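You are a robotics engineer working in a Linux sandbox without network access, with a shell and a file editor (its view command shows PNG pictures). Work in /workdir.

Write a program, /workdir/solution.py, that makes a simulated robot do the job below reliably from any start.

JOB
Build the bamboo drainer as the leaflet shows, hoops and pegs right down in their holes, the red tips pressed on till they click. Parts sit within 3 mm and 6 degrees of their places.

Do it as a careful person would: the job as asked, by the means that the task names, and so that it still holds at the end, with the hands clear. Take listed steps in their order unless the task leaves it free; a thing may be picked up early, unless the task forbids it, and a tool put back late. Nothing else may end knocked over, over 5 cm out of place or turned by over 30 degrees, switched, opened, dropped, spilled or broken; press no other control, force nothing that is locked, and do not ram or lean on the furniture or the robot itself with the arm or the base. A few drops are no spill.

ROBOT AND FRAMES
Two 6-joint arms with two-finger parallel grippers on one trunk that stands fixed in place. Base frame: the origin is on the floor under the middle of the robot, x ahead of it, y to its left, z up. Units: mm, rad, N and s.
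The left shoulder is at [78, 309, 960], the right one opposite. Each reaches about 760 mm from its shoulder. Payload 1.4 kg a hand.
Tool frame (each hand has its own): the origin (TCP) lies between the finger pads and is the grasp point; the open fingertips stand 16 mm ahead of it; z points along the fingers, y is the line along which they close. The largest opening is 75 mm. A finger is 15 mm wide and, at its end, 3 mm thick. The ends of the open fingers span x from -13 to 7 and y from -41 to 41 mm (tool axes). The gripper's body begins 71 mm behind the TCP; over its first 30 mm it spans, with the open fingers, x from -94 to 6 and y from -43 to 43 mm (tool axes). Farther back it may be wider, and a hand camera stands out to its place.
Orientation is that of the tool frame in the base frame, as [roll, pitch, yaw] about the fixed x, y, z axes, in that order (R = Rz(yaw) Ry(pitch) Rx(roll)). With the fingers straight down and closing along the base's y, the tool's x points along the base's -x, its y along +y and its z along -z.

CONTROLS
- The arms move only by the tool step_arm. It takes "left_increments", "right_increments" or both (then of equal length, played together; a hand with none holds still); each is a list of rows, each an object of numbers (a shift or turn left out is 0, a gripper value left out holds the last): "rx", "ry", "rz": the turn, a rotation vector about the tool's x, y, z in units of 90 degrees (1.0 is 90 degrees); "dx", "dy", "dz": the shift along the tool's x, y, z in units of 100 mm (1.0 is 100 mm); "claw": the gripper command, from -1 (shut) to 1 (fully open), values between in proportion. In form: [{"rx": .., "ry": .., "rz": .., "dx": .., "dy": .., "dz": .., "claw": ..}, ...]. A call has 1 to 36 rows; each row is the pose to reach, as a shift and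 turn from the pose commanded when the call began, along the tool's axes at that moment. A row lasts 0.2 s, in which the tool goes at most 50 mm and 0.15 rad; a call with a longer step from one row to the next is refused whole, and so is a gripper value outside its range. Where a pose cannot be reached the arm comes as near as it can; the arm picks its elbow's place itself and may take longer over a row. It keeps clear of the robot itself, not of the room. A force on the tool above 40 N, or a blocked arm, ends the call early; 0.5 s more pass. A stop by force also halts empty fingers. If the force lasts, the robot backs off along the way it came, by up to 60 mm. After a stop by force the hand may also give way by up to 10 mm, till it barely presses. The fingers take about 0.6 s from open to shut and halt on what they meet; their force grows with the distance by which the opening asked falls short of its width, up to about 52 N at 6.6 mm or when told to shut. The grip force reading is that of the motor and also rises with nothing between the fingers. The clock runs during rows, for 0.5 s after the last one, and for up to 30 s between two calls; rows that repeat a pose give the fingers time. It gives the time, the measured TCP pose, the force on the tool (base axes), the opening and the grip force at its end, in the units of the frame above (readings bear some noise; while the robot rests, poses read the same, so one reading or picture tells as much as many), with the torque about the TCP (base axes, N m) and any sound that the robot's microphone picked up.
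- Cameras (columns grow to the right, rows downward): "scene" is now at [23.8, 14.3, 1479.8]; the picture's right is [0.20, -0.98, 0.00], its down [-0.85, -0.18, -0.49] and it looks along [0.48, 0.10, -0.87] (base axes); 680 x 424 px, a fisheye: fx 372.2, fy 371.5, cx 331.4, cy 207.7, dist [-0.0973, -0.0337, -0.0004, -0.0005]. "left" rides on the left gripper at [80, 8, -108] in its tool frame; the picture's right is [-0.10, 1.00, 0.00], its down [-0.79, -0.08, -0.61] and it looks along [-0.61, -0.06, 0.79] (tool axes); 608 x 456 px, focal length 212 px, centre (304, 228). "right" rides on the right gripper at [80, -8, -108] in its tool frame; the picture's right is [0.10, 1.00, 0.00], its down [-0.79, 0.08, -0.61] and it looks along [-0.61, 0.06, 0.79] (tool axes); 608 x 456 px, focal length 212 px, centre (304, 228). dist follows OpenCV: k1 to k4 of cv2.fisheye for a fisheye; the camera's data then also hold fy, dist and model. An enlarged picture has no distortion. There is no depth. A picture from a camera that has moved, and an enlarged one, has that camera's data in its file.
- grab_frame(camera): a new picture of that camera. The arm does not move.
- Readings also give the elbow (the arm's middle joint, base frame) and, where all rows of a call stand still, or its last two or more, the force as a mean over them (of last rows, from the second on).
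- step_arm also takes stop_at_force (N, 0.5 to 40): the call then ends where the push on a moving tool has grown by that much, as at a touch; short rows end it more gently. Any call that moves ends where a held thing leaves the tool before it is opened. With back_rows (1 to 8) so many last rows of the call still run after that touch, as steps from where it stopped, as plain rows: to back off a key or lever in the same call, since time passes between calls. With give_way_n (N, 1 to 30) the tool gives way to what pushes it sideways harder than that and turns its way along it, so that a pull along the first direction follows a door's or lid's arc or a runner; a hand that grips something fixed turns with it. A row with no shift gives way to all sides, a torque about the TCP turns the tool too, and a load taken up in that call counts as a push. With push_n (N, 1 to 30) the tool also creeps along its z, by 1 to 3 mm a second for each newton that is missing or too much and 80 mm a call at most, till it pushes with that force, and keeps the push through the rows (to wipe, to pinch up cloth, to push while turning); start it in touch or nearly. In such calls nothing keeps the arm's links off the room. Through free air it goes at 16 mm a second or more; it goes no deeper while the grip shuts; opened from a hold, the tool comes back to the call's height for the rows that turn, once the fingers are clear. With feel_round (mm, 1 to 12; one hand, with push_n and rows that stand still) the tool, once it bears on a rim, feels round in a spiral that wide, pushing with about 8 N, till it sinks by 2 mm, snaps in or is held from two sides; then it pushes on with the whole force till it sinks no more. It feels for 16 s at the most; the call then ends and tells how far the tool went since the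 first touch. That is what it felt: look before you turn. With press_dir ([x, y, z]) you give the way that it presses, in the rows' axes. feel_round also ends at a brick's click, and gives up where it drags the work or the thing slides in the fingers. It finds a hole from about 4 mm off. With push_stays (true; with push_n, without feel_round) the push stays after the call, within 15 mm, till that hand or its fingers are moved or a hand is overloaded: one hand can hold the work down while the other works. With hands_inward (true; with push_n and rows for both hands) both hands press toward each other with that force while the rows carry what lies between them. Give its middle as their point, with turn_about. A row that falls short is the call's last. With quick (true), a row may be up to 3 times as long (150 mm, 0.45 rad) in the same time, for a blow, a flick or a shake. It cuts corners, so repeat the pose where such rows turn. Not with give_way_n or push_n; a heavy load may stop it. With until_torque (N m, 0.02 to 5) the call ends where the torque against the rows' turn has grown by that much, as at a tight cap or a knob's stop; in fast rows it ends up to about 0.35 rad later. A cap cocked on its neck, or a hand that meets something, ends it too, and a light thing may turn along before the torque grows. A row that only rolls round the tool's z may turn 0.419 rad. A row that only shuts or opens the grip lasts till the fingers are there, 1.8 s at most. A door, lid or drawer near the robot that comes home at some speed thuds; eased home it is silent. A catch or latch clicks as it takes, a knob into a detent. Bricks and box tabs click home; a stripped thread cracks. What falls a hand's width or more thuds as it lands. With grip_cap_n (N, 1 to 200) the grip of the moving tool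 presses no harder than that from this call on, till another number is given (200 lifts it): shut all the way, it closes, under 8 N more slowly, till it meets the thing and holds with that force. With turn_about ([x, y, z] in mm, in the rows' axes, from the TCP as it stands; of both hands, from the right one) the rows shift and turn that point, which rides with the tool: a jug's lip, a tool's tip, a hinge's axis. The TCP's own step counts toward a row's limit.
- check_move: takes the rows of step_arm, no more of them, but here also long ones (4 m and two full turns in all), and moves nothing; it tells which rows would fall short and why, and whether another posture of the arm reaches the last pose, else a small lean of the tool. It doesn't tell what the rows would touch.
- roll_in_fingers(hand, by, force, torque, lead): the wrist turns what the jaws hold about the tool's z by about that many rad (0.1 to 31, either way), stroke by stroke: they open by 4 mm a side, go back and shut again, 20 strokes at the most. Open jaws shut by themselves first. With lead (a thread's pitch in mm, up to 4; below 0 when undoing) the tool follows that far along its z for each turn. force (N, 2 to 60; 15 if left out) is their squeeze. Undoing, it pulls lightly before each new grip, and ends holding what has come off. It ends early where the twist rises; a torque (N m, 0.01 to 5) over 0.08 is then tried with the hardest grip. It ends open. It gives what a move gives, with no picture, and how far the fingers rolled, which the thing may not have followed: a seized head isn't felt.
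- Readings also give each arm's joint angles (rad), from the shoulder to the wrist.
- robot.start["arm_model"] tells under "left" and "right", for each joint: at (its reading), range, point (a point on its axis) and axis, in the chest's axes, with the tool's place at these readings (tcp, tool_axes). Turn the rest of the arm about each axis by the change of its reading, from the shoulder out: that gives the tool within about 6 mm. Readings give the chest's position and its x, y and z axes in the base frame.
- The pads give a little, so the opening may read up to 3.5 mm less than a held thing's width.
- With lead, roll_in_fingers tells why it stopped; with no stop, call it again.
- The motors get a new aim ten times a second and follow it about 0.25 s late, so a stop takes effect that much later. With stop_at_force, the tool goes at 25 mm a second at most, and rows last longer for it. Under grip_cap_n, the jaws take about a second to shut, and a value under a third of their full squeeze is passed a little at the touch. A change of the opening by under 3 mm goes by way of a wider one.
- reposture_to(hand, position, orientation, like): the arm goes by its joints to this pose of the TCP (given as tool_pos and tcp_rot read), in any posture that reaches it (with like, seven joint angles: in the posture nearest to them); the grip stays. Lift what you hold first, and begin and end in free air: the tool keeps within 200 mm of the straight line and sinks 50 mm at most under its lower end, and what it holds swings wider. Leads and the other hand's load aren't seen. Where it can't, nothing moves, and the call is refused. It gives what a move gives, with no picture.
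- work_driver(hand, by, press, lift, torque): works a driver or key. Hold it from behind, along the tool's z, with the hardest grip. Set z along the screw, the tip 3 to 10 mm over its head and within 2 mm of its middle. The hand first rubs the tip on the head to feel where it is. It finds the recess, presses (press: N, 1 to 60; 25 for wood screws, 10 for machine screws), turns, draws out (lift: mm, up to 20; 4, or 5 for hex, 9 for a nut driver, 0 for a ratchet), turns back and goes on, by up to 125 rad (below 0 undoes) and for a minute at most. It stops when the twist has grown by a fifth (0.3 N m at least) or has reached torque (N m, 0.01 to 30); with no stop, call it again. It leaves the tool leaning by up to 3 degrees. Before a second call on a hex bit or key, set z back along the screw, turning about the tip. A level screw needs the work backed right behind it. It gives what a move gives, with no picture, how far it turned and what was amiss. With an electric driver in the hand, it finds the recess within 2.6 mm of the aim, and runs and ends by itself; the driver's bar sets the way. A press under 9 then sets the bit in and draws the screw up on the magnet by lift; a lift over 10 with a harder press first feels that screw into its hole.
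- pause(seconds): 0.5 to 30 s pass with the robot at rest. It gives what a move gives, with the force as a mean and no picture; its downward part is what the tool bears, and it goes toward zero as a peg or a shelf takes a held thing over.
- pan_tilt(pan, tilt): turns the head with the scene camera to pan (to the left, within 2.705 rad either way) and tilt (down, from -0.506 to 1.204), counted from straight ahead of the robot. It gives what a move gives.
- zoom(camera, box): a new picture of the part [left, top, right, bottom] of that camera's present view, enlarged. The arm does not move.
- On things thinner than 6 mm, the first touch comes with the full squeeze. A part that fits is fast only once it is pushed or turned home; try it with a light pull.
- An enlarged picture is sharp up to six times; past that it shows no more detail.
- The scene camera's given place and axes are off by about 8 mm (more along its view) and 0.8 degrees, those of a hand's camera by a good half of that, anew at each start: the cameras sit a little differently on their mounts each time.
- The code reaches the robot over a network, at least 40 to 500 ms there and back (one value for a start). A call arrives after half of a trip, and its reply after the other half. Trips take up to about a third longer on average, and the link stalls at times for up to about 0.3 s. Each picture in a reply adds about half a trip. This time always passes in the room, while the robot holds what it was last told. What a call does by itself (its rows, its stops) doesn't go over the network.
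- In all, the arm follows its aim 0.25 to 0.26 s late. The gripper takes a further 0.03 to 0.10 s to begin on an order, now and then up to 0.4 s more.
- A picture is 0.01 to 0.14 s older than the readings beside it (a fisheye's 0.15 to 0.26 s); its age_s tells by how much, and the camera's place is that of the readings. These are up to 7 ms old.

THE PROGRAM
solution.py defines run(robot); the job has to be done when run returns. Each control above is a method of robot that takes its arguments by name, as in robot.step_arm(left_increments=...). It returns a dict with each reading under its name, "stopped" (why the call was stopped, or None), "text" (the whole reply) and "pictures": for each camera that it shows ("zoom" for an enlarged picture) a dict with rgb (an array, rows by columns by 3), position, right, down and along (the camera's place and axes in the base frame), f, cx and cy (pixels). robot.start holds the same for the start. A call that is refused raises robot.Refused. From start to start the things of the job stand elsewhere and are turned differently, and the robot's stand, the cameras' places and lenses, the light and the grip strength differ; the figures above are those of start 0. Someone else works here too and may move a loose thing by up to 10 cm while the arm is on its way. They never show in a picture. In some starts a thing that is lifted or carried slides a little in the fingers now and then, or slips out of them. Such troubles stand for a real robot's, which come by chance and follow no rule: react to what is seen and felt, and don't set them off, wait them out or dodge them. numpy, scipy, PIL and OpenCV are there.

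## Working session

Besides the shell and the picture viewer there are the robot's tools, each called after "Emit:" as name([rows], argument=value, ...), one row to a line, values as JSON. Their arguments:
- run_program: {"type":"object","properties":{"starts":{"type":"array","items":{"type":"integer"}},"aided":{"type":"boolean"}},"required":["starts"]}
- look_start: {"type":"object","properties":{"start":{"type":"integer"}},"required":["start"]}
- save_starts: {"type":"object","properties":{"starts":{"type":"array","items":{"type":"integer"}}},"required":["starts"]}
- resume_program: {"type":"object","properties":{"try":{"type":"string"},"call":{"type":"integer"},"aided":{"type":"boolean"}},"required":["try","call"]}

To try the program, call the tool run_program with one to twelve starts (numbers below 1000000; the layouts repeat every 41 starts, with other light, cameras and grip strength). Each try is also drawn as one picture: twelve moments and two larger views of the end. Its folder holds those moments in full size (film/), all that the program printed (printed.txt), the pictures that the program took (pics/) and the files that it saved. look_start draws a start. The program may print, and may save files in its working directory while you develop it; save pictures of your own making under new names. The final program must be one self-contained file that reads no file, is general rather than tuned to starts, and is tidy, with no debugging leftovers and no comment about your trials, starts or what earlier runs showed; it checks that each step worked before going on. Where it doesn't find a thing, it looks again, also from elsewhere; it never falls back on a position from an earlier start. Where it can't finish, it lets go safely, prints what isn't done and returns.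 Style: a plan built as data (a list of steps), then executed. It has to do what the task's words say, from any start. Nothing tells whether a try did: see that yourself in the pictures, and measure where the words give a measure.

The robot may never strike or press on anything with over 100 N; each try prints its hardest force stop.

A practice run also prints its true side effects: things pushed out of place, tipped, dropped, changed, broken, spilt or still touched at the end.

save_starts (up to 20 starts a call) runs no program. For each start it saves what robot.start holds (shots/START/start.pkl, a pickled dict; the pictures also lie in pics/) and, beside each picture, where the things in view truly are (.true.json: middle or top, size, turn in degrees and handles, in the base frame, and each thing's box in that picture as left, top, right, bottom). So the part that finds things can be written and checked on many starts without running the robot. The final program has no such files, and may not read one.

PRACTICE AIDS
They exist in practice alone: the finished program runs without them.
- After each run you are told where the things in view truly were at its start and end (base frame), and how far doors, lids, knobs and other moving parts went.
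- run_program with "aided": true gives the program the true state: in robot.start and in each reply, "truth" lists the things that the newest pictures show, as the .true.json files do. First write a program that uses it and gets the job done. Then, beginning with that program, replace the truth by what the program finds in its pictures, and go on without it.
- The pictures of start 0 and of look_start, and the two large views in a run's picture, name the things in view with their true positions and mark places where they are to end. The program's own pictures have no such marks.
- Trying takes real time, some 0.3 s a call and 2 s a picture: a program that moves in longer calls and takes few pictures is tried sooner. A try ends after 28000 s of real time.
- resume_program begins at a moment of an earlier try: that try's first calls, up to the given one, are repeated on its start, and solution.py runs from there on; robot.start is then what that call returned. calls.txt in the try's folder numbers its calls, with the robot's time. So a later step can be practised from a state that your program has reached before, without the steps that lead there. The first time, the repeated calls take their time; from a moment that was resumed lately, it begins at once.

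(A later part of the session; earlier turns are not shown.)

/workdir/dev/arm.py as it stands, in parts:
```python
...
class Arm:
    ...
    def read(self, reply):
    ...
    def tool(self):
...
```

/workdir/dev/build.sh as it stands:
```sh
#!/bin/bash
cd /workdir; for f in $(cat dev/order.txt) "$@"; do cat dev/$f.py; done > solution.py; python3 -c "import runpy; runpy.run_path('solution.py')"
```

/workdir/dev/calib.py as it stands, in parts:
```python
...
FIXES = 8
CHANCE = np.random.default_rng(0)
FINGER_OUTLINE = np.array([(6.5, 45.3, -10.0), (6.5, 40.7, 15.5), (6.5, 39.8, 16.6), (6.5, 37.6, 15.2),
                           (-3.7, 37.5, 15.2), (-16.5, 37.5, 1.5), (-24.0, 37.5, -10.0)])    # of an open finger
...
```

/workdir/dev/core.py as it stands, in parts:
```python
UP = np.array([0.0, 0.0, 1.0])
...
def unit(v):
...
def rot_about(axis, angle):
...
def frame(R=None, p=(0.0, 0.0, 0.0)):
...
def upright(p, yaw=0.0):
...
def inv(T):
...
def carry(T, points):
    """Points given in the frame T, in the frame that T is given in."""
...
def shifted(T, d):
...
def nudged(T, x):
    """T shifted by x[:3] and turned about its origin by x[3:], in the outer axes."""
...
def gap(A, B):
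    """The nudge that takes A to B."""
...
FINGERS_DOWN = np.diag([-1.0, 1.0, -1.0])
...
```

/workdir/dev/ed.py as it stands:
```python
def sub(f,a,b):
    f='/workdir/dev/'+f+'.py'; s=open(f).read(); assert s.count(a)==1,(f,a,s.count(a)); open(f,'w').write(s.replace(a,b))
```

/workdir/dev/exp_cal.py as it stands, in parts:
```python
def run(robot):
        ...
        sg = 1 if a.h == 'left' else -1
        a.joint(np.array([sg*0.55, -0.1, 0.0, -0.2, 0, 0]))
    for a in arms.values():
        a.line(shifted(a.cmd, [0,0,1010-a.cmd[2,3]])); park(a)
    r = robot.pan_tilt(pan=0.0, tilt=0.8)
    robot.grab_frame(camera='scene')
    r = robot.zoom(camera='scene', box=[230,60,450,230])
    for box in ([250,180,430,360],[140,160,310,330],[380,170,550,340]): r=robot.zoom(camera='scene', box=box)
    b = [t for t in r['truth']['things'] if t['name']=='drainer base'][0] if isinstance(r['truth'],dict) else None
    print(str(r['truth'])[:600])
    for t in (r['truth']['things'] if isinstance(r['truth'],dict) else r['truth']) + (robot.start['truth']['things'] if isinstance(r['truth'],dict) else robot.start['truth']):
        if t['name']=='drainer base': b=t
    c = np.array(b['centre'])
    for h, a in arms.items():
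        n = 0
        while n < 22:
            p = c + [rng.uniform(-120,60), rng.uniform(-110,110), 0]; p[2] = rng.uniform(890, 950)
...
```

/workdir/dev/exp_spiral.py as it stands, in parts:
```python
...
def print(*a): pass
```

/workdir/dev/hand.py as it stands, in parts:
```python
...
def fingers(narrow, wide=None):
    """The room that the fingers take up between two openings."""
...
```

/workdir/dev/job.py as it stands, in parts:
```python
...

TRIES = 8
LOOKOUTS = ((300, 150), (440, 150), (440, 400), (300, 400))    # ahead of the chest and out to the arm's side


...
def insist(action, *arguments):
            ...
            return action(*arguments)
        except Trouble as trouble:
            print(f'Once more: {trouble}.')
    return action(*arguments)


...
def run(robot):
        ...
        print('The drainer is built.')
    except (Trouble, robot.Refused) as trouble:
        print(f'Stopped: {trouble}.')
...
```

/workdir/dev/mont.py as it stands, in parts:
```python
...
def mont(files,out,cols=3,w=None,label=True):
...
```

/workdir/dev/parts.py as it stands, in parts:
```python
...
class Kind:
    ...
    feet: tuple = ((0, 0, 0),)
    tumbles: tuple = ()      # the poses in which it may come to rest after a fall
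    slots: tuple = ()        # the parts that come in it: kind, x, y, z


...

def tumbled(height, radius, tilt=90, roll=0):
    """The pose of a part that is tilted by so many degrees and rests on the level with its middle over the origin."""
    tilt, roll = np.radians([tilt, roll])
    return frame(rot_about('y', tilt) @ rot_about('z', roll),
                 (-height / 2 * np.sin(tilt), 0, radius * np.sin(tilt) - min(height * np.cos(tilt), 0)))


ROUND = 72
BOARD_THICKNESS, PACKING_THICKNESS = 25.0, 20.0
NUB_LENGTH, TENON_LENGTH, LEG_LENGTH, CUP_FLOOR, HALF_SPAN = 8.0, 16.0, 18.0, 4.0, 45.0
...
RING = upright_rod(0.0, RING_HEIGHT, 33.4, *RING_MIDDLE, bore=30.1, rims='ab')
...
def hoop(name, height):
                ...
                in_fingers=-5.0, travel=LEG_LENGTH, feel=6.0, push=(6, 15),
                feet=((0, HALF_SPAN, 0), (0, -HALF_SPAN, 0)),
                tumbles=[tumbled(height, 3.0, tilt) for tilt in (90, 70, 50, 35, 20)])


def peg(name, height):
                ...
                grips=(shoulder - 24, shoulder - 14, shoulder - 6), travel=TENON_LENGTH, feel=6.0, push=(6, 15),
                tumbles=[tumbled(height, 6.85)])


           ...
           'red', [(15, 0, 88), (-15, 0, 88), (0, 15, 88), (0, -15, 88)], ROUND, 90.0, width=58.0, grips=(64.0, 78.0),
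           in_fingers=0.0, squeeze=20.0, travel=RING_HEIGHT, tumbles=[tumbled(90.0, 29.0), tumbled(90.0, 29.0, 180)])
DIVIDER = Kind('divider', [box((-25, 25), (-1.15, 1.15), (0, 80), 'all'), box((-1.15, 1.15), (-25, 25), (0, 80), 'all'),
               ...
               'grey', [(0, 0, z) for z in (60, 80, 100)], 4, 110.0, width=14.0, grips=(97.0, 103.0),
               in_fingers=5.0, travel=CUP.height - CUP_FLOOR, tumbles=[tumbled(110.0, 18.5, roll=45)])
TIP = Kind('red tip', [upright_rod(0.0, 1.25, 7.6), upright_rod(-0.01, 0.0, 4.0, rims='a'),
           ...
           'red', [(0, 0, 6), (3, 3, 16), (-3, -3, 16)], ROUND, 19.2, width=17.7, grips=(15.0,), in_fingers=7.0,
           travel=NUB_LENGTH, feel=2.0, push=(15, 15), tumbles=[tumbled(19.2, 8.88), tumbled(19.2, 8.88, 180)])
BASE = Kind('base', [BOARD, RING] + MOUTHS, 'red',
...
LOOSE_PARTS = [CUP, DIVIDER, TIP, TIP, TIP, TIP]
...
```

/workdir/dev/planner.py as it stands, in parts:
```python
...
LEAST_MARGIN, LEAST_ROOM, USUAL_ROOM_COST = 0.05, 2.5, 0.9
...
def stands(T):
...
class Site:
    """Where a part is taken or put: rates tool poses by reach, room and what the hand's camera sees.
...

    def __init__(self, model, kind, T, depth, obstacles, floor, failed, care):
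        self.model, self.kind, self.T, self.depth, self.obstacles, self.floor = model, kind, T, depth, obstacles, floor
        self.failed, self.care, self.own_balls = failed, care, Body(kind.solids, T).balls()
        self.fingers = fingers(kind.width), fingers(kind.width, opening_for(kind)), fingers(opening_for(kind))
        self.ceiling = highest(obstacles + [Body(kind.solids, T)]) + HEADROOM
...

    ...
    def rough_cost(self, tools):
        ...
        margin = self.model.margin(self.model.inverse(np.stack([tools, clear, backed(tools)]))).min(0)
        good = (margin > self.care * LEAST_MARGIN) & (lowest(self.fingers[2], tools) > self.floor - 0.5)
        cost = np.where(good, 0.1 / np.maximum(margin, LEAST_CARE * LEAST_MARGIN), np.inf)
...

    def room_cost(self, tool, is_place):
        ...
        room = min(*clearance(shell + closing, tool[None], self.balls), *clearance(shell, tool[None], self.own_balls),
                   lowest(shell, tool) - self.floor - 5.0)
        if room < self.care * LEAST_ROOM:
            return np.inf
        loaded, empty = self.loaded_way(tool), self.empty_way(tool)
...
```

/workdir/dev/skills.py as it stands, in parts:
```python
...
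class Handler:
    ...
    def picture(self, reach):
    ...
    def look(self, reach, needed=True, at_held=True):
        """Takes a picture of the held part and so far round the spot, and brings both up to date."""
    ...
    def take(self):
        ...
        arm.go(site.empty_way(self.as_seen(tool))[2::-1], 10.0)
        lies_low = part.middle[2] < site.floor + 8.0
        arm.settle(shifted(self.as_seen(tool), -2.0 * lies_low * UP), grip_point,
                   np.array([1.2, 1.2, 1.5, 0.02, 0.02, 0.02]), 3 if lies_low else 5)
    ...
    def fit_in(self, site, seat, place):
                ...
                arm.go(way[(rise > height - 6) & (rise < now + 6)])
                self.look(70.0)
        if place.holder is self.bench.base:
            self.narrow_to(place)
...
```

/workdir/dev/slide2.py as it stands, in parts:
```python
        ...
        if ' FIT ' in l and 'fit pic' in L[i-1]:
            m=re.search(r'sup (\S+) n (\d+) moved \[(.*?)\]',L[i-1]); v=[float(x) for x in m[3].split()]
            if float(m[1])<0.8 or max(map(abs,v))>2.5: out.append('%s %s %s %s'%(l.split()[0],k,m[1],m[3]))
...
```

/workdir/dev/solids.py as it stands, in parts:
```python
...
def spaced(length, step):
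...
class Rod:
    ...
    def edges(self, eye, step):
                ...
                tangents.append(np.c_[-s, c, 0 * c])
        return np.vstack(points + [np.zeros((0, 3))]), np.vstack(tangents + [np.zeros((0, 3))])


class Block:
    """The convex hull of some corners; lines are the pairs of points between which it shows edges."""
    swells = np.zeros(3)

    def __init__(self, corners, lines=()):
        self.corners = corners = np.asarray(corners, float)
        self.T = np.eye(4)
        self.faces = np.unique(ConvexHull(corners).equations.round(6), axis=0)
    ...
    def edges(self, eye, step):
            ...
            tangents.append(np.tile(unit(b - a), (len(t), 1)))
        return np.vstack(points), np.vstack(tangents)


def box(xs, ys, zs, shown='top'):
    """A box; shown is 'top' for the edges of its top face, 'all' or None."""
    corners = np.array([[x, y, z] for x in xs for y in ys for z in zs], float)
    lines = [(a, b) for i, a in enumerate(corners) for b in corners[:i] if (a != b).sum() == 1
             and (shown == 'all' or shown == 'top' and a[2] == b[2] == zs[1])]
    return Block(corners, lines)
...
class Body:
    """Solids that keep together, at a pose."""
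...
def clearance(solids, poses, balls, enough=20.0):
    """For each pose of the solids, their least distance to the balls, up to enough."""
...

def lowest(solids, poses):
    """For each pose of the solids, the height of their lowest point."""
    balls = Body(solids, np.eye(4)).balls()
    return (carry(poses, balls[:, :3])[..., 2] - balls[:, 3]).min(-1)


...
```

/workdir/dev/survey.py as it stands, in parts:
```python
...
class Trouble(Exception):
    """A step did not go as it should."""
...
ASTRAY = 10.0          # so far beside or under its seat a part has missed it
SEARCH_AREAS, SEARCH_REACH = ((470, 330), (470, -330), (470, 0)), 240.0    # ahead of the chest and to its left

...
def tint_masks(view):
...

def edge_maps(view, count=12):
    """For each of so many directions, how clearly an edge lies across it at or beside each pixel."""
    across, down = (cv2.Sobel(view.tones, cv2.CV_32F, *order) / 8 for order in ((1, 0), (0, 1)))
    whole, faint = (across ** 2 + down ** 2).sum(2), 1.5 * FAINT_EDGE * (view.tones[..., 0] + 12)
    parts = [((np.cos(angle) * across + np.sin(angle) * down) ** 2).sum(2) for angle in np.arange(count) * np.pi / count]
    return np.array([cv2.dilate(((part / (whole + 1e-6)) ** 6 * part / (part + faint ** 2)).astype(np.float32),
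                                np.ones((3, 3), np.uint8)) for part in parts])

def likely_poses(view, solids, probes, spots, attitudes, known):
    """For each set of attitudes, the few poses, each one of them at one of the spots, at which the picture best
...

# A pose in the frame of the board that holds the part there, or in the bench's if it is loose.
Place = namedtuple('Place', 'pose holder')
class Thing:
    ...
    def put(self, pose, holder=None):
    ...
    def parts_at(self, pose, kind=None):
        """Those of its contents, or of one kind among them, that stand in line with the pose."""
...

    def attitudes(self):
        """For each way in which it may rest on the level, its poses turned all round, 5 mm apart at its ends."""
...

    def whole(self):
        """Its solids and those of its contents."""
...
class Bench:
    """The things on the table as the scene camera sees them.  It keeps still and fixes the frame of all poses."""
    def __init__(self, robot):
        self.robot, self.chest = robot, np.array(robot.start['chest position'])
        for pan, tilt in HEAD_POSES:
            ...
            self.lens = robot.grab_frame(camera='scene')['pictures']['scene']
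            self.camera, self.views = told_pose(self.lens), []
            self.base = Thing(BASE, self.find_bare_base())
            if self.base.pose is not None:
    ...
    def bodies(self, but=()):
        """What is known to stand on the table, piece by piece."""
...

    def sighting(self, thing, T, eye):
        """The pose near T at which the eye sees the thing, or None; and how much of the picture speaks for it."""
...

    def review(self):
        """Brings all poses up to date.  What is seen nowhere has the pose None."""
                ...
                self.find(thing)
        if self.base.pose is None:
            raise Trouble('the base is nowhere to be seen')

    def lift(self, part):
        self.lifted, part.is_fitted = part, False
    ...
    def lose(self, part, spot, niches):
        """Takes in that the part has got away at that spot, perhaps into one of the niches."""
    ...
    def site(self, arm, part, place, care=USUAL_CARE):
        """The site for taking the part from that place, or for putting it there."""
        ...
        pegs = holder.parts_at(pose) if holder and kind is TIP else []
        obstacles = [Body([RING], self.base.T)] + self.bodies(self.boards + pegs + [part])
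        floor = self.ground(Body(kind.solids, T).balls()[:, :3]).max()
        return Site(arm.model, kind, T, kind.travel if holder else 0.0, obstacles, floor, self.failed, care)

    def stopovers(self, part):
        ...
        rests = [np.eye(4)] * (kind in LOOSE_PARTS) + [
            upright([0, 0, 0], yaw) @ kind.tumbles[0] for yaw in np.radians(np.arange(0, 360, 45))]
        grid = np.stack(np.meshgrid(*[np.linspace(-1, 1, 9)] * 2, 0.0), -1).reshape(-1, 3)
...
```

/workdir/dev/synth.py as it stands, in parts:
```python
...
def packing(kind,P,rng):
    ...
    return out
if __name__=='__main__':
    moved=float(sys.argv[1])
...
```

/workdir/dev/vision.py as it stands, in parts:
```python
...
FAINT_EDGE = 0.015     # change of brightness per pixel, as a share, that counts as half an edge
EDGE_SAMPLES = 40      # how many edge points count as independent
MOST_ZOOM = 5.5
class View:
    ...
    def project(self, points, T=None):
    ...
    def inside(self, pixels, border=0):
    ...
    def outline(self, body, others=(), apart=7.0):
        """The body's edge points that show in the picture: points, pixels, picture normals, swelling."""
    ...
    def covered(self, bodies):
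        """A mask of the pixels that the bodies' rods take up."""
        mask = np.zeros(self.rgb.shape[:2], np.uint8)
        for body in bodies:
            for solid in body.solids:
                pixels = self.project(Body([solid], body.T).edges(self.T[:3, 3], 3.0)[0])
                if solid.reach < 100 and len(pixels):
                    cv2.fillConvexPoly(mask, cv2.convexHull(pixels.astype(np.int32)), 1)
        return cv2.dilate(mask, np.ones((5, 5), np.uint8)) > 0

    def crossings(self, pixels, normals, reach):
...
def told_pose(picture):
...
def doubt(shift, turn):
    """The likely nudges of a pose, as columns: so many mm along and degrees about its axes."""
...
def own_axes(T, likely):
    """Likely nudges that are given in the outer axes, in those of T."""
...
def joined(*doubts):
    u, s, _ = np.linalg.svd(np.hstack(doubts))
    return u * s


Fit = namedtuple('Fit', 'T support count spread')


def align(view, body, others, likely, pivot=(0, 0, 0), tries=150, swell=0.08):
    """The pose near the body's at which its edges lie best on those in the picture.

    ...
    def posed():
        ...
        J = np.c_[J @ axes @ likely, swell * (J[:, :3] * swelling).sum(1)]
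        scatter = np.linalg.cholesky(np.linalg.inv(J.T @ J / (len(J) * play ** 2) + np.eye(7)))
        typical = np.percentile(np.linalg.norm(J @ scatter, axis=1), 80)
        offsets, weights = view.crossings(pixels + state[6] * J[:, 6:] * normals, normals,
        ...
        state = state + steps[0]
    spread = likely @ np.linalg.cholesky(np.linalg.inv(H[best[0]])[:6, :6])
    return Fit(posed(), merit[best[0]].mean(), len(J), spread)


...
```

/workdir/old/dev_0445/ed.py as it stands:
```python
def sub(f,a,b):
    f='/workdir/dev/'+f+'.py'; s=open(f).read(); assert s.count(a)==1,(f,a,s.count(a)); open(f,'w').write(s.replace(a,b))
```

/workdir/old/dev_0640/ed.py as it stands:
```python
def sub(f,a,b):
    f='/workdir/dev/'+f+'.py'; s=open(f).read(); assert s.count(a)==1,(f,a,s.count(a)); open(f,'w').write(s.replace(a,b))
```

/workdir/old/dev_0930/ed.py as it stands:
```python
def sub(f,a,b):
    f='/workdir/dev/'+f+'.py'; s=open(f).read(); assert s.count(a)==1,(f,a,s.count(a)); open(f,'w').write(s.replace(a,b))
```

View /tmp/a.png

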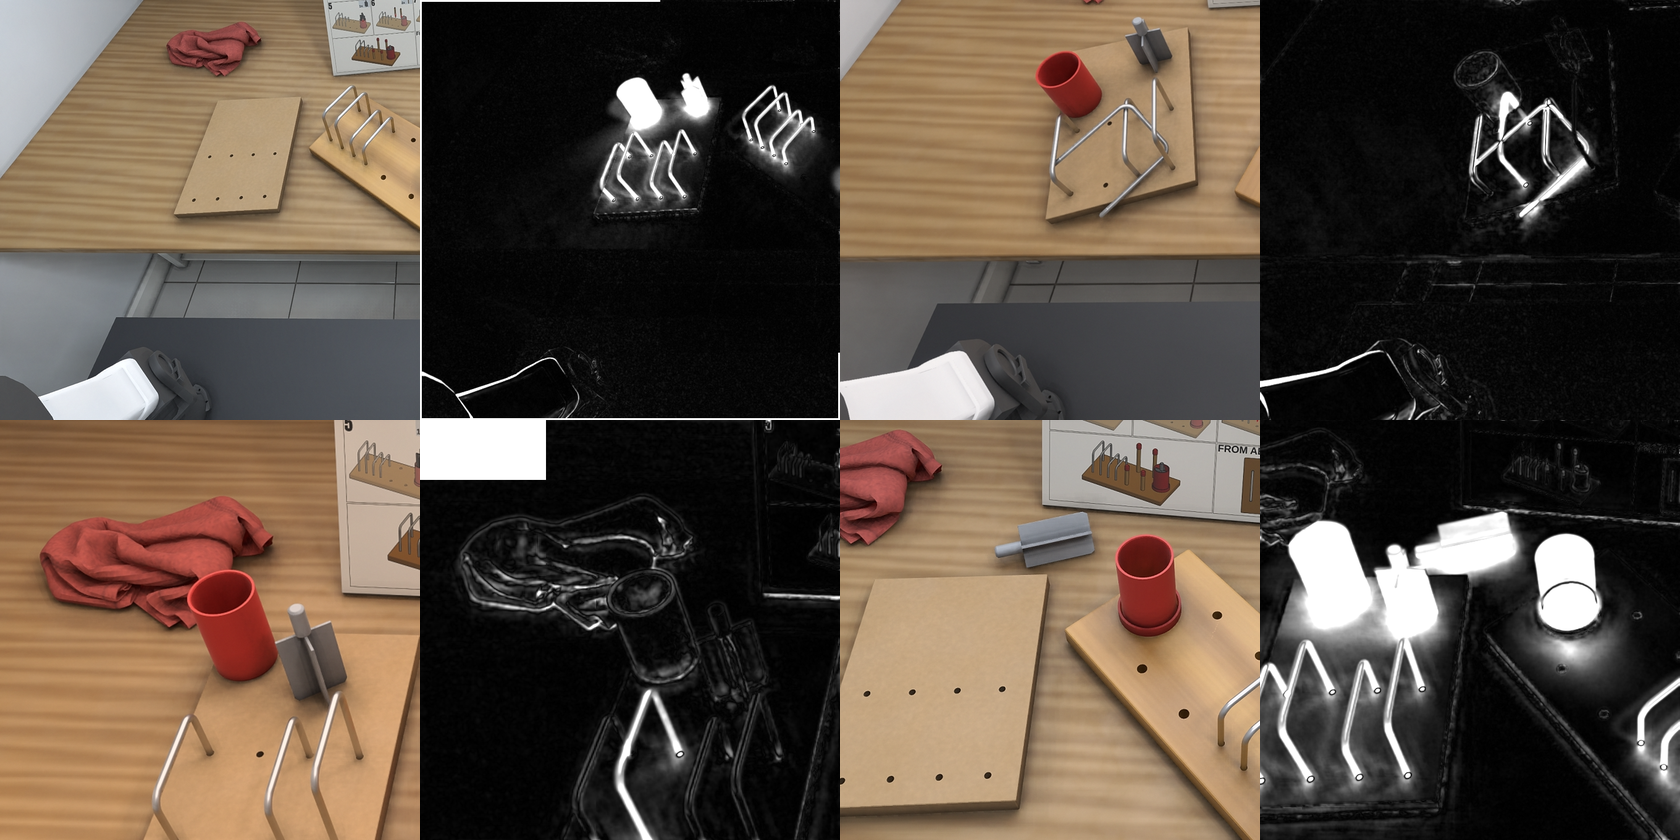

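```bash
cd /workdir/dev; python3 - <<'E'
from ed import sub
# ---- numerics
sub('vision', "        scatter = np.linalg.cholesky(np.linalg.inv(J.T @ J / (len(J) * play ** 2) + np.eye(7)))\n",
              "        scatter = slack_in(J.T @ J / (len(J) * play ** 2) + np.eye(7))\n")
sub('vision', "    spread = likely @ np.linalg.cholesky(np.linalg.inv(H[best[0]])[:6, :6])\n    return Fit(posed(), merit[best[0]].mean(), len(J), spread)\n",
              "    return Fit(posed(), merit[best[0]].mean(), len(J), joined(likely @ slack_in(H[best[0]])[:6]))\n")
sub('vision', '''    u, s, _ = np.linalg.svd(np.hstack(doubts))
    return u * s
''', '''    u, s, _ = np.linalg.svd(np.hstack(doubts))
    return u * s


def slack_in(firmness):
    """The likely errors, as columns, of values that are known so firmly."""
    values, vectors = np.linalg.eigh(firmness)
    return vectors / np.sqrt(np.maximum(values, 1.0))
''')
# ---- masks
sub('vision', '''        """A mask of the pixels that the bodies' rods take up."""
        mask = np.zeros(self.rgb.shape[:2], np.uint8)
        for body in bodies:
            for solid in body.solids:
                pixels = self.project(Body([solid], body.T).edges(self.T[:3, 3], 3.0)[0])
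                if solid.reach < 100 and len(pixels):
                    cv2.fillConvexPoly(mask, cv2.convexHull(pixels.astype(np.int32)), 1)
        return cv2.dilate(mask, np.ones((5, 5), np.uint8)) > 0
''', '''        """A mask of the pixels that the bodies take up; of a board, only its edges count."""
        mask = np.zeros(self.rgb.shape[:2], np.uint8)
        for body in bodies:
            for solid in body.solids:
                points = Body([solid], body.T).edges(self.T[:3, 3], 1.0 if solid.reach > 100 else 3.0)[0]
                if solid.reach > 100:
                    pixels = self.project(np.vstack([points, points + solid.corners[0, 2] * UP]))
                    mask[tuple(pixels[self.inside(pixels)].astype(int).T[::-1])] = 1
                elif len(points):
                    cv2.fillConvexPoly(mask, cv2.convexHull(self.project(points).astype(np.int32)), 1)
        return cv2.dilate(mask, np.ones((5, 5), np.uint8)) > 0

    def changed_since(self, older):
        """A mask of the pixels that look other than in some older pictures from the same spot."""
        pixels = np.dstack(np.meshgrid(*[np.arange(count) + 0.5 for count in self.size]))
        points, mask = carry(self.T, np.dstack([pixels - self.centre, np.full(pixels.shape[:2], self.f)])), True
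        for old in older:
            then = old.project(points)
            a = cv2.remap(old.tones, (then - 0.5).astype(np.float32), None, cv2.INTER_LINEAR)
            b = cv2.GaussianBlur(self.tones, (0, 0), 0.7 * np.sqrt(max((self.f / old.f) ** 2 - 1, 0.01)))
            mask = mask & (~old.inside(then, 3) | (np.linalg.norm(a - b, axis=2) > CHANGE * (b[..., 0] + 12)))
        return cv2.dilate(np.uint8(mask), np.ones((7, 7), np.uint8)) > 0
''')
sub('vision', "EDGE_SAMPLES = 40 ", "CHANGE = 0.15          # change of colour, as a share of the brightness, that counts as one\nEDGE_SAMPLES = 40 ")
# ---- wires
sub('solids', '''        return np.vstack(points + [np.zeros((0, 3))]), np.vstack(tangents + [np.zeros((0, 3))])

''', '''        return np.vstack(points + [np.zeros((0, 3))]), np.vstack(tangents + [np.zeros((0, 3))])

    def wires(self, step):
        """Points, tangents and how far beside them its edges show, from wherever it is seen."""
        rims = np.zeros((0, 6)) if self.bend else np.hstack(self.edges(1e3 * UP, step))
        sides = [(0, 0, t * self.length, *UP, side * np.interp(t, (0, 1), self.radii))
                 for t in spaced(self.length, step) for side in (-1, 1)]
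        return np.vstack([sides, np.c_[rims, np.zeros(len(rims))][::max(1, int(6 * step / np.pi / self.radii[0]))]])

''')
sub('solids', '''        return np.vstack(points), np.vstack(tangents)


def box''', '''        return np.vstack(points), np.vstack(tangents)

    def wires(self, step):
        points, tangents = self.edges(None, step)
        return np.c_[points, tangents, np.zeros(len(points))]


def box''')
sub('solids', '''def lowest(solids, poses):
    """For each pose of the solids, the height of their lowest point."""
    balls = Body(solids, np.eye(4)).balls()
    return (carry(poses, balls[:, :3])[..., 2] - balls[:, 3]).min(-1)
''', '''def lowest(solids, poses, ground=None):
    """For each pose of the solids, the height of their lowest point; over the ground, if that is given."""
    balls = Body(solids, np.eye(4)).balls()
    points = carry(poses, balls[:, :3])
    return (points[..., 2] - balls[:, 3] - (ground(points) if ground else 0.0)).min(-1)
''')
s=open('survey.py').read()
a=s.index('def likely_poses'); b=s.index('# A pose in the frame of the board that holds')
s=s[:a]+'''def at_pixels(view, pixels):
    """The index of the pixels in a map of the picture."""
    return tuple(np.moveaxis(np.clip(pixels, 0, view.size - 1).astype(int), -1, 0)[::-1])


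def slant_of(normals):
    """Which of the edge maps goes with these normals."""
    return np.round(np.arctan2(normals[..., 1], normals[..., 0]) * SLANTS / np.pi).astype(int) % SLANTS


def few_best(ratings, poses, point, count):
    """The best poses, with their ratings, that differ in where the point lies or in how they are tilted."""
    chosen = []
    for i in np.argsort(-np.array(ratings)):
        if len(chosen) < count and all(np.linalg.norm(carry(poses[i], point) - carry(T, point)) > 12
                                       or poses[i][:3, 2] @ T[:3, 2] < 0.95 for _, T in chosen):
            chosen.append((ratings[i], poses[i]))
    return chosen


def standing_poses(view, free, thing, spots):
    """The few poses, upright at one of the spots, at which the free pixels best show its outline and colours."""
    tints, edges = {name: mask & free for name, mask in tint_masks(view).items()}, edge_maps(view) * free
    solids, probes, headings, middle = thing.whole(), thing.probes(), thing.headings(), spots.mean(0)
    ratings, poses = [], []
    for T in headings:
        near, misses = spots, np.zeros(len(spots))
        for tint, point in probes:
            misses += ~tints[tint][at_pixels(view, view.project(carry(T, point) + near))]
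            near, misses = near[misses <= len(probes) / 4], misses[misses <= len(probes) / 4]
        points, _, normals, _ = view.outline(Body(solids, shifted(T, middle)), apart=5.0)
        for count, kept in ((24, 300), (120, 30)):
            some = np.linspace(0, len(points) - 1, min(len(points), count)).astype(int)
            index = at_pixels(view, view.project(points[some] - middle + near[:, None]))
            rating = edges[(slant_of(normals[some]), *index)].sum(1) / max(len(some), 1)
            best = np.argsort(-rating)[:kept * (1 + 10 // len(headings))]
            near, rating = near[best], rating[best]
        ratings, poses = ratings + list(rating), poses + list(shifted(T, near))
    return few_best(ratings, poses, np.zeros(3), 4)


def fallen_poses(view, free, new, kind, spots, ground):
    """The few poses, at any tilt on the ground by the spots, at which the free and new pixels best show its edges.
    Many chance poses are shaken, ever less widely, and the better ones kept."""
    eye, middle, edges = view.T[:3, 3], kind.height / 2 * UP, edge_maps(view) * (free & new)
    wires = np.vstack([np.c_[carry(solid.T, each[:, :3]), each[:, 3:6] @ solid.T[:3, :3].T, each[:, 6]]
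                       for solid in kind.solids for each in [solid.wires(kind.height / 10)]])
    spots = spots[edges.max(0)[at_pixels(view, view.project(spots))] > 0.5]
    if not len(spots):
        return []

    def rested(T):
        for _ in range(2):
            ray = carry(T, middle) - eye
            T = shifted(T, -ray * (lowest(kind.solids, T, ground) / ray[:, 2])[:, None])
        return T

    def rated(T, gains):
        points, tangents = carry(T, wires[:, :3]), wires[:, 3:6] @ np.swapaxes(T[:, :3, :3], 1, 2)
        across = np.cross(tangents, unit(points - eye))
        pixels = view.project(points + wires[:, 6:] * unit(across))
        gain = gains[(slant_of((view.project(points + tangents) - view.project(points))[..., ::-1] * [1, -1]),
                      *at_pixels(view, pixels))]
        return (gain * view.inside(pixels) * np.linalg.norm(across, axis=2)).mean(1)

    turns, scale = Rotation.random(8000, CHANCE).as_matrix(), view.f / np.linalg.norm(spots.mean(0) - eye)
    poses = rested(frame(turns, CHANCE.choice(spots, len(turns))) @ frame(None, -CHANCE.choice(wires[:, :3], len(turns))))
    for blur in kind.height * np.array([0.06, 0.03]).tolist() + [1.0, 0.5]:
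        width = np.ones((int(2 * blur * scale) | 1,) * 2, np.uint8)
        gains = np.array([cv2.GaussianBlur(cv2.dilate(each, width), (0, 0), blur * scale) for each in edges]) - 0.3 * free
        ratings = rated(poses, gains)
        for _ in range(8):
            shakes = CHANCE.normal(size=(len(poses), 6)) * blur * np.repeat([1.0, 3.0 / kind.height], 3)
            others = rested(nudged(poses @ frame(None, middle), shakes) @ frame(None, -middle))
            rivals = rated(others, gains)
            poses, ratings = np.where((rivals > ratings)[:, None, None], others, poses), np.maximum(rivals, ratings)
            best = np.argsort(-ratings)[:int(0.9 * len(poses))]
            poses, ratings = poses[best], ratings[best]
    return few_best(ratings, poses, middle, 6)


'''+s[b:]
s=s.replace("def edge_maps(view, count=12):\n    \"\"\"For each of so many directions,","def edge_maps(view):\n    \"\"\"For each slant,").replace("    parts = [((np.cos(angle) * across + np.sin(angle) * down) ** 2).sum(2) for angle in np.arange(count) * np.pi / count]\n","    parts = [((np.cos(a) * across + np.sin(a) * down) ** 2).sum(2) for a in np.arange(SLANTS) * np.pi / SLANTS]\n")
s=s.replace("SEARCH_AREAS, SEARCH_REACH =","SLANTS = 12            # how many directions of edges are told apart\nCHANCE = np.random.default_rng(0)\nSEARCH_AREAS, SEARCH_REACH =")
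s=s.replace("kind.height * np.array([0.06, 0.03]).tolist() + [1.0, 0.5]","0.06 * kind.height, 0.03 * kind.height, 0.015 * kind.height, 0.5")
a=s.index('    def attitudes(self):'); b=s.index('    def whole(self):')
s=s[:a]+'''    def headings(self):
        """Its upright poses at the origin, turned all round, 5 mm apart at its ends."""
        radius = np.linalg.norm(Body(self.whole(), np.eye(4)).balls()[:, :2], axis=1).max()
        step = 1.0 if self.kind.turns == ROUND else 5.0 / max(radius, 20.0)
        return upright([0, 0, 0], np.arange(0, 2 * np.pi / self.kind.turns, step))

'''+s[b:]
a=s.index('    def sighting(self'); b=s.index('    def review(self):')
s=s[:a]+'''    def sighting(self, thing, T, eye, likely=None):
        """The pose near T at which the eye sees the thing, or None; and how much of the picture speaks for it."""
        body, is_level = Body(thing.whole(), T), likely is None and T[2, 2] > 0.9999
        if likely is None:
            likely = doubt((2.5, 2.5, 0.3), (0.05, 0.05, 2.0)) if is_level else doubt((2.5, 2.5, 1.5), 4.0)
        view = eye.view(body.balls()[:, :3], 15.0)
        fit = align(view, body, self.bodies([thing] + thing.contents) + eye.in_the_way(), own_axes(T, likely),
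                    thing.kind.height / 2 * UP, tries=30 if is_level else 100)
        if fit.support < (0.7 if thing.kind.height else 0.55):
            return None, 0.0
        T = nudged(T, gap(T, fit.T) * [1, 1, 1, 0, 0, 1]) if is_level else fit.T
        return T, (fit.support - (0.5 if is_level else 0.55)) * fit.count / view.f

    @staticmethod
    def in_the_way():
        return []

    def ground(self, points):
        """The height of what lies under the points: the table, the base or a packing."""
        heights = np.full(points.shape[:-1], self.table)
        for board in self.boards:
            if board.pose is not None:
                over = np.abs(carry(inv(board.T), points)[..., :2]) < board.kind.solids[0].corners[-1, :2]
                heights[over[..., 0] & over[..., 1]] = board.T[2, 3]
        return heights

    def search(self, thing, middles, reach, eye):
        """The pose at which the eye sees the thing within reach of these points, or None."""
        kind, line, standing, fallen = thing.kind, np.arange(-reach, reach, 2.5), [], []
        for x, y in middles:
            view = eye.view([[x, y, self.table], [x, y, self.table + 80]], reach + 70)
            free = ~view.covered(self.bodies([thing] + thing.contents))
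            spots = np.stack(np.meshgrid(x + line, y + line, self.table), -1).reshape(-1, 3)
            spots[:, 2] = self.ground(spots) if kind.height else self.table - kind.solids[0].corners[0, 2]
            if kind in LOOSE_PARTS or not kind.height:
                standing += standing_poses(view, free, thing, spots)
            if thing.may_lie:
                new = view.changed_since(self.first_views) if eye is self else tint_masks(view)[kind.tint]
                fallen += fallen_poses(view, free, new, kind, spots, self.ground)
        standing, fallen = ([T for _, T in sorted(each, key=lambda guess: -guess[0])[:6]] for each in (standing, fallen))
        guesses = standing + fallen + [T @ frame(FINGERS_DOWN, kind.height * UP) for T in fallen[:2]]
        return max((self.sighting(thing, T, eye) for T in guesses), key=lambda found: found[1], default=[None])[0]

    def find(self, thing):
        for pose, holder in thing.niches:
            is_open = holder.pose is not None and not holder.parts_at(pose, thing.kind)
            if is_open and self.sighting(thing, holder.T @ pose, self, doubt(1.5, 2.0))[0] is not None:
                return thing.put(pose, holder)
        for middles, reach in ((thing.last_spots, 130.0), (self.chest[:2] + SEARCH_AREAS, SEARCH_REACH)):
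            if thing.pose is None:
                thing.put(self.search(thing, middles, reach, self))
        if thing.pose is None and thing.last_spots and thing.kind.height and not thing.may_lie:
            thing.may_lie = True
            self.find(thing)

'''+s[b:]
s=s.replace('''        if self.base.pose is None:
            raise Trouble('the base is nowhere to be seen')

    def lift''','''        self.first_views = self.first_views or list(self.views)
        if self.base.pose is None:
            raise Trouble('the base is nowhere to be seen')

    def lift''')
s=s.replace("            self.camera, self.views = told_pose(self.lens), []\n","            self.camera, self.views, self.first_views = told_pose(self.lens), [], []\n")
s=s.replace('''        obstacles = [Body([RING], self.base.T)] + self.bodies(self.boards + pegs + [part])
        floor = self.ground(Body(kind.solids, T).balls()[:, :3]).max()
        return Site(arm.model, kind, T, kind.travel if holder else 0.0, obstacles, floor, self.failed, care)
''','''        is_on_table = not holder and lowest(kind.solids, T) < self.table + PACKING_THICKNESS / 2
        obstacles = [Body([RING], self.base.T)] + self.bodies(pegs + [part] + ([] if is_on_table else self.boards))
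        return Site(arm.model, kind, T, kind.travel if holder else 0.0, obstacles, self.ground, self.failed, care)
''')
s=s.replace("@ kind.tumbles[0] for yaw","@ kind.lying for yaw")
open('survey.py','w').write(s)
sub('calib',"CHANCE = np.random.default_rng(0)\n","")
sub('parts',"    tumbles: tuple = ()      # the poses in which it may come to rest after a fall\n","    lying: object = None     # its pose when it lies on the level\n")
sub('parts','''def tumbled(height, radius, tilt=90, roll=0):
    """The pose of a part that is tilted by so many degrees and rests on the level with its middle over the origin."""
    tilt, roll = np.radians([tilt, roll])
    return frame(rot_about('y', tilt) @ rot_about('z', roll),
                 (-height / 2 * np.sin(tilt), 0, radius * np.sin(tilt) - min(height * np.cos(tilt), 0)))
''','''def on_its_side(height, radius, roll=0.0):
    return frame(rot_about('y', np.pi / 2) @ rot_about('z', roll), (-height / 2, 0, radius))
''')
s=open('parts.py').read()
s=s.replace("feet=((0, HALF_SPAN, 0), (0, -HALF_SPAN, 0)),\n                tumbles=[tumbled(height, 3.0, tilt) for tilt in (90, 70, 50, 35, 20)])","feet=((0, HALF_SPAN, 0), (0, -HALF_SPAN, 0)), lying=on_its_side(height, 3.0))")
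s=s.replace("tumbles=[tumbled(height, 6.85)]","lying=on_its_side(height, 6.85)").replace("tumbles=[tumbled(90.0, 29.0), tumbled(90.0, 29.0, 180)]","lying=on_its_side(90.0, 29.0)")
s=s.replace("tumbles=[tumbled(110.0, 18.5, roll=45)]","lying=on_its_side(110.0, 18.5, np.pi / 4)").replace("tumbles=[tumbled(19.2, 8.88), tumbled(19.2, 8.88, 180)]","lying=on_its_side(19.2, 8.88)")
open('parts.py','w').write(s)
s=open('planner.py').read()
s=s.replace("obstacles, floor, failed, care):","obstacles, ground, failed, care):").replace('''        self.model, self.kind, self.T, self.depth, self.obstacles, self.floor = model, kind, T, depth, obstacles, floor
        self.failed, self.care, self.own_balls = failed, care, Body(kind.solids, T).balls()
''','''        self.model, self.kind, self.T, self.depth, self.obstacles = model, kind, T, depth, obstacles
        self.ground, self.failed, self.care, self.own_balls = ground, failed, care, Body(kind.solids, T).balls()
''').replace("(lowest(self.fingers[2], tools) > self.floor - 0.5)","(lowest(self.fingers[1], tools, self.ground) > -0.5)")
s=s.replace('''                   lowest(shell, tool) - self.floor - 5.0)
        if room < self.care * LEAST_ROOM:
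''','''                   lowest(shell, tool, self.ground) - 5.0)
        if room < self.care * LEAST_ROOM or clearance(closing, tool[None], self.own_balls)[0] < -1.5:
''')
open('planner.py','w').write(s)
sub('skills',"        lies_low = part.middle[2] < site.floor + 8.0\n","        lies_low = lowest(site.fingers[1], tool, site.ground) < 2.0\n")
sub('skills',"                self.look(70.0)\n","                self.look(70.0, needed=False)\n")
sub('job','''        except Trouble as trouble:
            print(f'Once more: {trouble}.')
    return''','''        except SETBACKS as trouble:
            print(f'Once more: {trouble}.')
    return''')
sub('job',"TRIES = 8\n","TRIES = 8\nSETBACKS = (Trouble, ArithmeticError, ValueError)\n")
sub('job',"    except (Trouble, robot.Refused) as trouble:","    except (*SETBACKS, robot.Refused) as trouble:")
E
grep -n "floor\|tumbles" {parts,planner,survey,skills,job}.py; cat lib.py; cd ..; bash dev/build.sh
```

```text
import os
_d=os.path.dirname(os.path.abspath(__file__))
for _f in open(_d+'/order.txt').read().split():
    exec(compile(open(f'{_d}/{_f}.py').read(),f'{_d}/{_f}.py','exec'),globals())
np.set_printoptions(suppress=True,precision=2,linewidth=170)
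```

```bash
cd /workdir; cat > dev/refind.py <<'E'
# offline: find the dropped part again from a run's scene pictures.  refind.py RUN [nth drop]
import sys,re,time; sys.path.insert(0,'dev')
import lib
from lib import *; from logs import Log; from mont import mont
class Fake:
    def __init__(s,L):
        s.L=L; s.start=L.log[0][2]; s.lens=L.pic(0); s.window(0,40)
    def window(s,a,b):
        L=s.L; s.src=sorted([L.pic(i) for i in L.meta if i>0 and a<=L.meta[i][0]<=b and L.log[L.meta[i][0]][1].get('camera')=='scene'],key=lambda p:p['f'])
    def pan_tilt(s,**k): pass
    pause=pan_tilt
    def grab_frame(s,camera): return {'pictures':{'scene':s.lens}}
    def zoom(s,camera,box):
        l=s.lens; K=np.array([[l['f'],0,l['cx']],[0,l['fy'],l['cy']],[0,0,1]]); b=np.array(box,float)
        u=cv2.fisheye.undistortPoints(np.array([[b[:2],b[2:],b[[0,3]],b[[2,1]]]]),K,np.array(l['dist']))[0]; lo,hi=u.min(0),u.max(0)
        f=680/(hi-lo).max(); cx,cy=340-(lo+hi)/2*f; R=told_pose(l)[:3,:3]; x,y,z=R.T; Ko=np.array([[f,0,cx-.5],[0,f,cy-.5],[0,0,1]]); out=np.zeros((680,680,3),np.uint8)
        for p in s.old+s.src:
            Ks=np.array([[p['f'],0,p['cx']-.5],[0,p['f'],p['cy']-.5],[0,0,1]]); H=Ks@told_pose(p)[:3,:3].T@R@np.linalg.inv(Ko)
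            out=cv2.warpPerspective(p['rgb'],H,(680,680),dst=out,flags=cv2.WARP_INVERSE_MAP|cv2.INTER_LINEAR,borderMode=cv2.BORDER_TRANSPARENT)
        return {'pictures':{'zoom':dict(rgb=out,f=f,cx=cx,cy=cy,position=l['position'],right=x,down=y,along=z)}}
def nums(l): return np.array([float(x) for x in re.search(r'\[(.*?)\]',l).group(1).split()])
def state(run,nth=0):
    L=Log('runs/'+run); r=Fake(L); r.old=[]; b=Bench(r); b.review(); r.old=r.src; lines=open(f'runs/{run}/trace.txt').read().split('\n'); k=0
    for i,l in enumerate(lines):
        if ' TAKE ' in l:
            name=l.split('TAKE')[1].split('[')[0].strip(); c=[p for p in b.parts if p.kind.name==name and p.pose is not None]
            part=min(c,key=lambda p:np.linalg.norm(p.middle-nums(l)))
        if ' FIT ' in l: fit=nums(l)
        if ' SEEN ' in l or "snap" in l: part.put(frame(None,fit),b.base)
        if ' DROP ' in l:
            if k==nth:
                n=int(l.split()[0]); e=next((int(x.split()[0]) for x in lines[i:] if ' TAKE ' in x or 'neither' in x),n+80); niches=[part.place]*bool(part.holder)
                b.lose(part,nums(l),niches); r.window(n,e)
                tr=next(L.log[j][2]['truth'] for j in range(e-1,n,-1) if 'truth' in L.log[j][2] and any(part.kind.name.split()[-1] in t['name'] for t in L.log[j][2]['truth']))
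                tb=next(t for t in L.log[0][2]['truth'] if t['name']=='drainer base'); d=b.base.T[:3,3]-np.array(tb['centre'])-[0,0,7]
                return b,part,[t for t in tr if part.kind.name.split()[-1] in t['name']],d
            k+=1
if __name__=='__main__':
    ims=[]
    for run in sys.argv[1:]:
        run,_,nth=run.partition(':'); b,part,tr,d=state(run,int(nth or 0)); t0=time.time(); b.review()
        if part.pose is None: print(run,part.kind.name,'LOST'); continue
        t=min(tr,key=lambda t:np.linalg.norm(t['centre']+d-part.middle))
        print(run,part.kind.name,part.holder and part.holder.kind.name,(part.middle-d).round(),'tilt %.0f'%np.degrees(np.arccos(min(1,part.T[2,2]))),'true',t['centre'],t['tilt'],'%.0fs'%(time.time()-t0),flush=True)
        b.views=[]; v=b.view(Body(part.kind.solids,part.T).balls()[:,:3],30); im=v.rgb.copy()
        for p in v.outline(Body(part.kind.solids,part.T))[1]: cv2.circle(im,tuple(p.astype(int)),2,(0,255,0),-1)
        ims.append(im)
    mont(ims,'/tmp/a.png',5,300,False)
E
time python3 dev/refind.py 029_start43 029_start46 029_start55 029_start47 029_start42:1 2>&1 | tail -20
```

```text
029_start43 tall hoop hoop packing [339. 257. 801.] tilt 0 true [338.0, 255.0, 801.0] 2 2s
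029_start46 tall hoop LOST
029_start55 tall hoop None [525. 174. 801.] tilt 16 true [521.0, 218.0, 801.0] 0 7s
029_start47 long peg None [ 476. -104.  747.] tilt 90 true [476.0, -104.0, 747.0] 90 6s
029_start42 divider None [677. 210. 760.] tilt 91 true [678.0, 211.0, 759.0] 90 10s
real	5m29.292s
user	5m28.230s
sys	0m5.075s
```

```bash
cd /workdir; cat > dev/refind2.py <<'E'
import sys,pickle,os; sys.path.insert(0,'dev')
from refind import *
run,_,nth=sys.argv[1].partition(':'); t0=time.time(); b,part,tr,d=state(run,int(nth or 0)); print('state %.0fs'%(time.time()-t0),tr)
ims=[]; fp=lib.fallen_poses
def f(view,free,new,kind,spots,ground):
    t0=time.time(); r=fp(view,free,new,kind,spots,ground); im=view.rgb.copy(); im[~(free&new)]//=2
    for k,(v,T) in enumerate(r[::-1]):
        for p in view.outline(Body(kind.solids,T))[1]: cv2.circle(im,tuple(p.astype(int)),1,(0,255,0) if k==len(r)-1 else (0,100,255),-1)
    print('%.0fs'%(time.time()-t0),['%.2f'%v for v,T in r]); ims.append(im); return r
lib.fallen_poses=f
sg=Bench.sighting; al=lib.align
def a2(view,body,*a,**k):
    r=al(view,body,*a,**k); print('  sup %.2f n %d'%(r.support,r.count),(carry(r.T,part.kind.height/2*UP)-d).round(),r.T[:3,2]); return r
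lib.align=a2
t0=time.time(); b.review(); print('review %.0fs'%(time.time()-t0))
mont(ims,sys.argv[2],2,680,False)
E
export OMP_NUM_THREADS=1; python3 dev/refind2.py 029_start46 /tmp/a.png > /tmp/o1 2>&1 & python3 dev/refind2.py 029_start55 /tmp/b.png > /tmp/o2 2>&1; wait; cut -c1-250 /tmp/o1 /tmp/o2
```

```text
state 43s [{'name': 'tall plate hoop', 'centre': [339.0, 329.0, 794.0], 'size': [6.0, 98.0, 116.0], 'yaw': 36.0, 'tilt': 82, 'foot_top_z': [755.0, 834.0]}, {'name': 'tall plate hoop', 'centre': [380.0, 271.0, 801.0], 'size': [6.0, 98.0, 116.0], 'yaw'
  sup 0.93 n 505 [422.  27. 823.] [ 0. -0.  1.]
  sup 0.71 n 392 [420. 350. 818.] [0. 0. 1.]
  sup 0.89 n 450 [ 403. -300.  818.] [ 0. -0.  1.]
  sup 0.90 n 122 [437. 421. 818.] [ 0. -0.  1.]
  sup 0.83 n 146 [504. 326. 818.] [ 0. -0.  1.]
  sup 0.96 n 26 [ 310. -342.  818.] [-0.  0.  1.]
  sup 0.97 n 26 [ 361. -338.  818.] [0. 0. 1.]
  sup 0.94 n 25 [ 290. -266.  818.] [0. 0. 1.]
  sup 0.92 n 27 [ 340. -239.  818.] [0. 0. 1.]
  sup 0.19 n 108 [356. 355. 800.] [-0. -0.  1.]
6s ['0.36', '0.36', '0.34', '0.34', '0.33', '0.33']
  sup 0.62 n 143 [344. 334. 783.] [ 0.79 -0.61 -0.01]
  sup 0.61 n 135 [336. 327. 796.] [ 0.68 -0.71  0.18]
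  sup 0.63 n 105 [365. 367. 803.] [-0.81  0.58  0.08]
  sup 0.54 n 126 [364. 372. 799.] [ 0.82 -0.57 -0.08]
  sup 0.53 n 167 [341. 325. 794.] [ 0.85 -0.43 -0.29]
  sup 0.47 n 141 [361. 366. 808.] [ 0.86 -0.41 -0.29]
  sup 0.47 n 147 [339. 337. 784.] [-0.78  0.62  0.  ]
  sup 0.40 n 174 [334. 328. 797.] [-0.73  0.67 -0.09]
5s ['0.34', '0.34', '0.33', '0.33', '0.33', '0.32']
4s ['0.12', '0.11', '0.11', '0.09', '0.09', '0.08']
4s ['0.13', '0.08', '0.07', '0.07', '0.01', '0.00']
  sup 0.58 n 137 [362. 368. 800.] [ 0.8  -0.6  -0.03]
  sup 0.61 n 123 [372. 360. 806.] [-0.84  0.51  0.18]
  sup 0.54 n 146 [336. 328. 794.] [ 0.79 -0.62 -0.03]
  sup 0.61 n 135 [335. 326. 798.] [ 0.68 -0.71  0.2 ]
  sup 0.51 n 80 [360. 364. 811.] [ 0.69 -0.7   0.19]
  sup 0.39 n 130 [359. 365. 811.] [-0.58  0.74 -0.34]
  sup 0.61 n 121 [363. 367. 800.] [-0.78  0.63 -0.03]
  sup 0.39 n 120 [372. 359. 806.] [ 0.82 -0.58 -0.06]
review 25s
state 55s [{'name': 'tall plate hoop', 'centre': [770.0, -80.0, 786.0], 'size': [6.0, 98.0, 116.0], 'yaw': 176.0, 'tilt': 143, 'foot_top_z': [738.0, 834.0]}, {'name': 'tall plate hoop', 'centre': [521.0, 218.0, 801.0], 'size': [6.0, 98.0, 116.0], 'ya
  sup 0.89 n 527 [561. -21. 823.] [0. 0. 1.]
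  sup 0.86 n 487 [583. 281. 818.] [-0.  0.  1.]
  sup 0.91 n 455 [ 524. -350.  818.] [-0.  0.  1.]
  sup 0.90 n 140 [680. 342. 817.] [-0. -0.  1.]
  sup 0.85 n 169 [641. 263. 818.] [-0.  0.  1.]
  sup 0.94 n 29 [ 421. -334.  818.] [-0. -0.  1.]
  sup 0.94 n 29 [ 463. -308.  818.] [-0.  0.  1.]
  sup 0.94 n 27 [ 435. -402.  818.] [-0.  0.  1.]
  sup 0.08 n 125 [524. 304. 800.] [-0.01 -0.01  1.  ]
4s ['0.02', '0.01', '0.01', '0.01', '0.01', '0.01']
  sup 0.69 n 177 [549. 175. 795.] [ 0.97  0.03 -0.22]
  sup 0.64 n 157 [500. 168. 826.] [ 0.64  0.19 -0.74]
  sup 0.73 n 199 [492. 175. 801.] [ 0.22  0.26 -0.94]
  sup 0.79 n 129 [526. 172. 805.] [-0.94 -0.06  0.32]
  sup 0.68 n 174 [519. 176. 795.] [ 0.97  0.04 -0.25]
  sup 0.76 n 123 [516. 177. 792.] [-1.    0.05 -0.05]
  sup 0.76 n 127 [551. 174. 796.] [-0.99 -0.    0.13]
  sup 0.54 n 92 [497. 167. 825.] [-0.54 -0.22  0.81]
  sup 0.31 n 27 [ 488. -393.  818.] [-0.  0.  1.]
  sup 0.95 n 27 [ 499. -404.  818.] [-0. -0.  1.]
review 8s
```

```bash
cd /workdir/dev; python3 - <<'E'
from ed import sub
sub('survey',"    return few_best(ratings, poses, middle, 6)\n","    return [(rating, T) for rating, T in few_best(ratings, poses, middle, 6) if rating > 0.15]\n")
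sub('survey',"if fit.support < (0.7 if thing.kind.height else 0.55):","if fit.support < (0.7 if thing.kind.height and stands(T) else 0.55):")
sub('survey',"(fit.support - (0.5 if is_level else 0.55))","(fit.support - (0.45 if is_level else 0.5))")
E
cd ..; cat > /tmp/p.py <<'E'
import sys; sys.path.insert(0,'dev')
from refind import *
import cProfile,pstats
L=Log('runs/029_start55'); r=Fake(L); r.old=[]; b=Bench(r)
cProfile.run('b.review()','/tmp/prof'); pstats.Stats('/tmp/prof').sort_stats('cumtime').print_stats(14)
tb=next(t for t in L.log[0][2]['truth'] if t['name']=='drainer base'); d=b.base.T[:3,3]-np.array(tb['centre'])-[0,0,7]
print([(p.middle-d).round().tolist() for p in b.parts[-6:]])
E
python3 /tmp/p.py | grep -v "^$" | cut -c1-130 | tail -18
```

```text
         14927111 function calls (14911019 primitive calls) in 67.683 seconds
   Ordered by: cumulative time
   List reduced from 311 to 14 due to restriction <14>
   ncalls  tottime  percall  cumtime  percall filename:lineno(function)
        1    0.000    0.000   67.683   67.683 {built-in method builtins.exec}
        1    0.000    0.000   67.683   67.683 <string>:1(<module>)
        1    0.000    0.000   67.683   67.683 /workdir/dev/survey.py:323(review)
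        8    0.000    0.000   67.566    8.446 /workdir/dev/survey.py:311(find)
       16    0.015    0.001   67.565    4.223 /workdir/dev/survey.py:294(search)
       24   13.855    0.577   63.378    2.641 /workdir/dev/survey.py:94(standing_poses)
     1349    0.255    0.000   19.749    0.015 /workdir/dev/vision.py:33(outline)
     3314    0.765    0.000   14.821    0.004 /workdir/dev/solids.py:160(edges)
    16894    7.876    0.000   14.775    0.001 /workdir/dev/vision.py:21(project)
    46776    3.061    0.000   10.580    0.000 /workdir/dev/solids.py:63(edges)
       24    6.073    0.253   10.112    0.421 /workdir/dev/survey.py:65(edge_maps)
   267637    7.668    0.000    8.311    0.000 /workdir/dev/core.py:41(carry)
     1349    1.178    0.001    5.021    0.004 /workdir/dev/solids.py:170(hidden)
    11898    0.433    0.000    5.001    0.000 /workdir/dev/survey.py:74(at_pixels)Traceback (most recent call last):
  File "/tmp/p.py", line 7, in <module>
    print([(p.middle-d).round().tolist() for p in b.parts[-6:]])
            ^^^^^^^^
  File "/workdir/dev/survey.py", line 187, in middle
    return carry(self.T, self.kind.height / 2 * UP)
  File "/workdir/dev/core.py", line 44, in carry
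    shift = T[..., None, :3, 3] if points.ndim > 1 else T[..., :3, 3]
                                                        ~^^^^^^^^^^^^
TypeError: 'NoneType' object is not subscriptable
```

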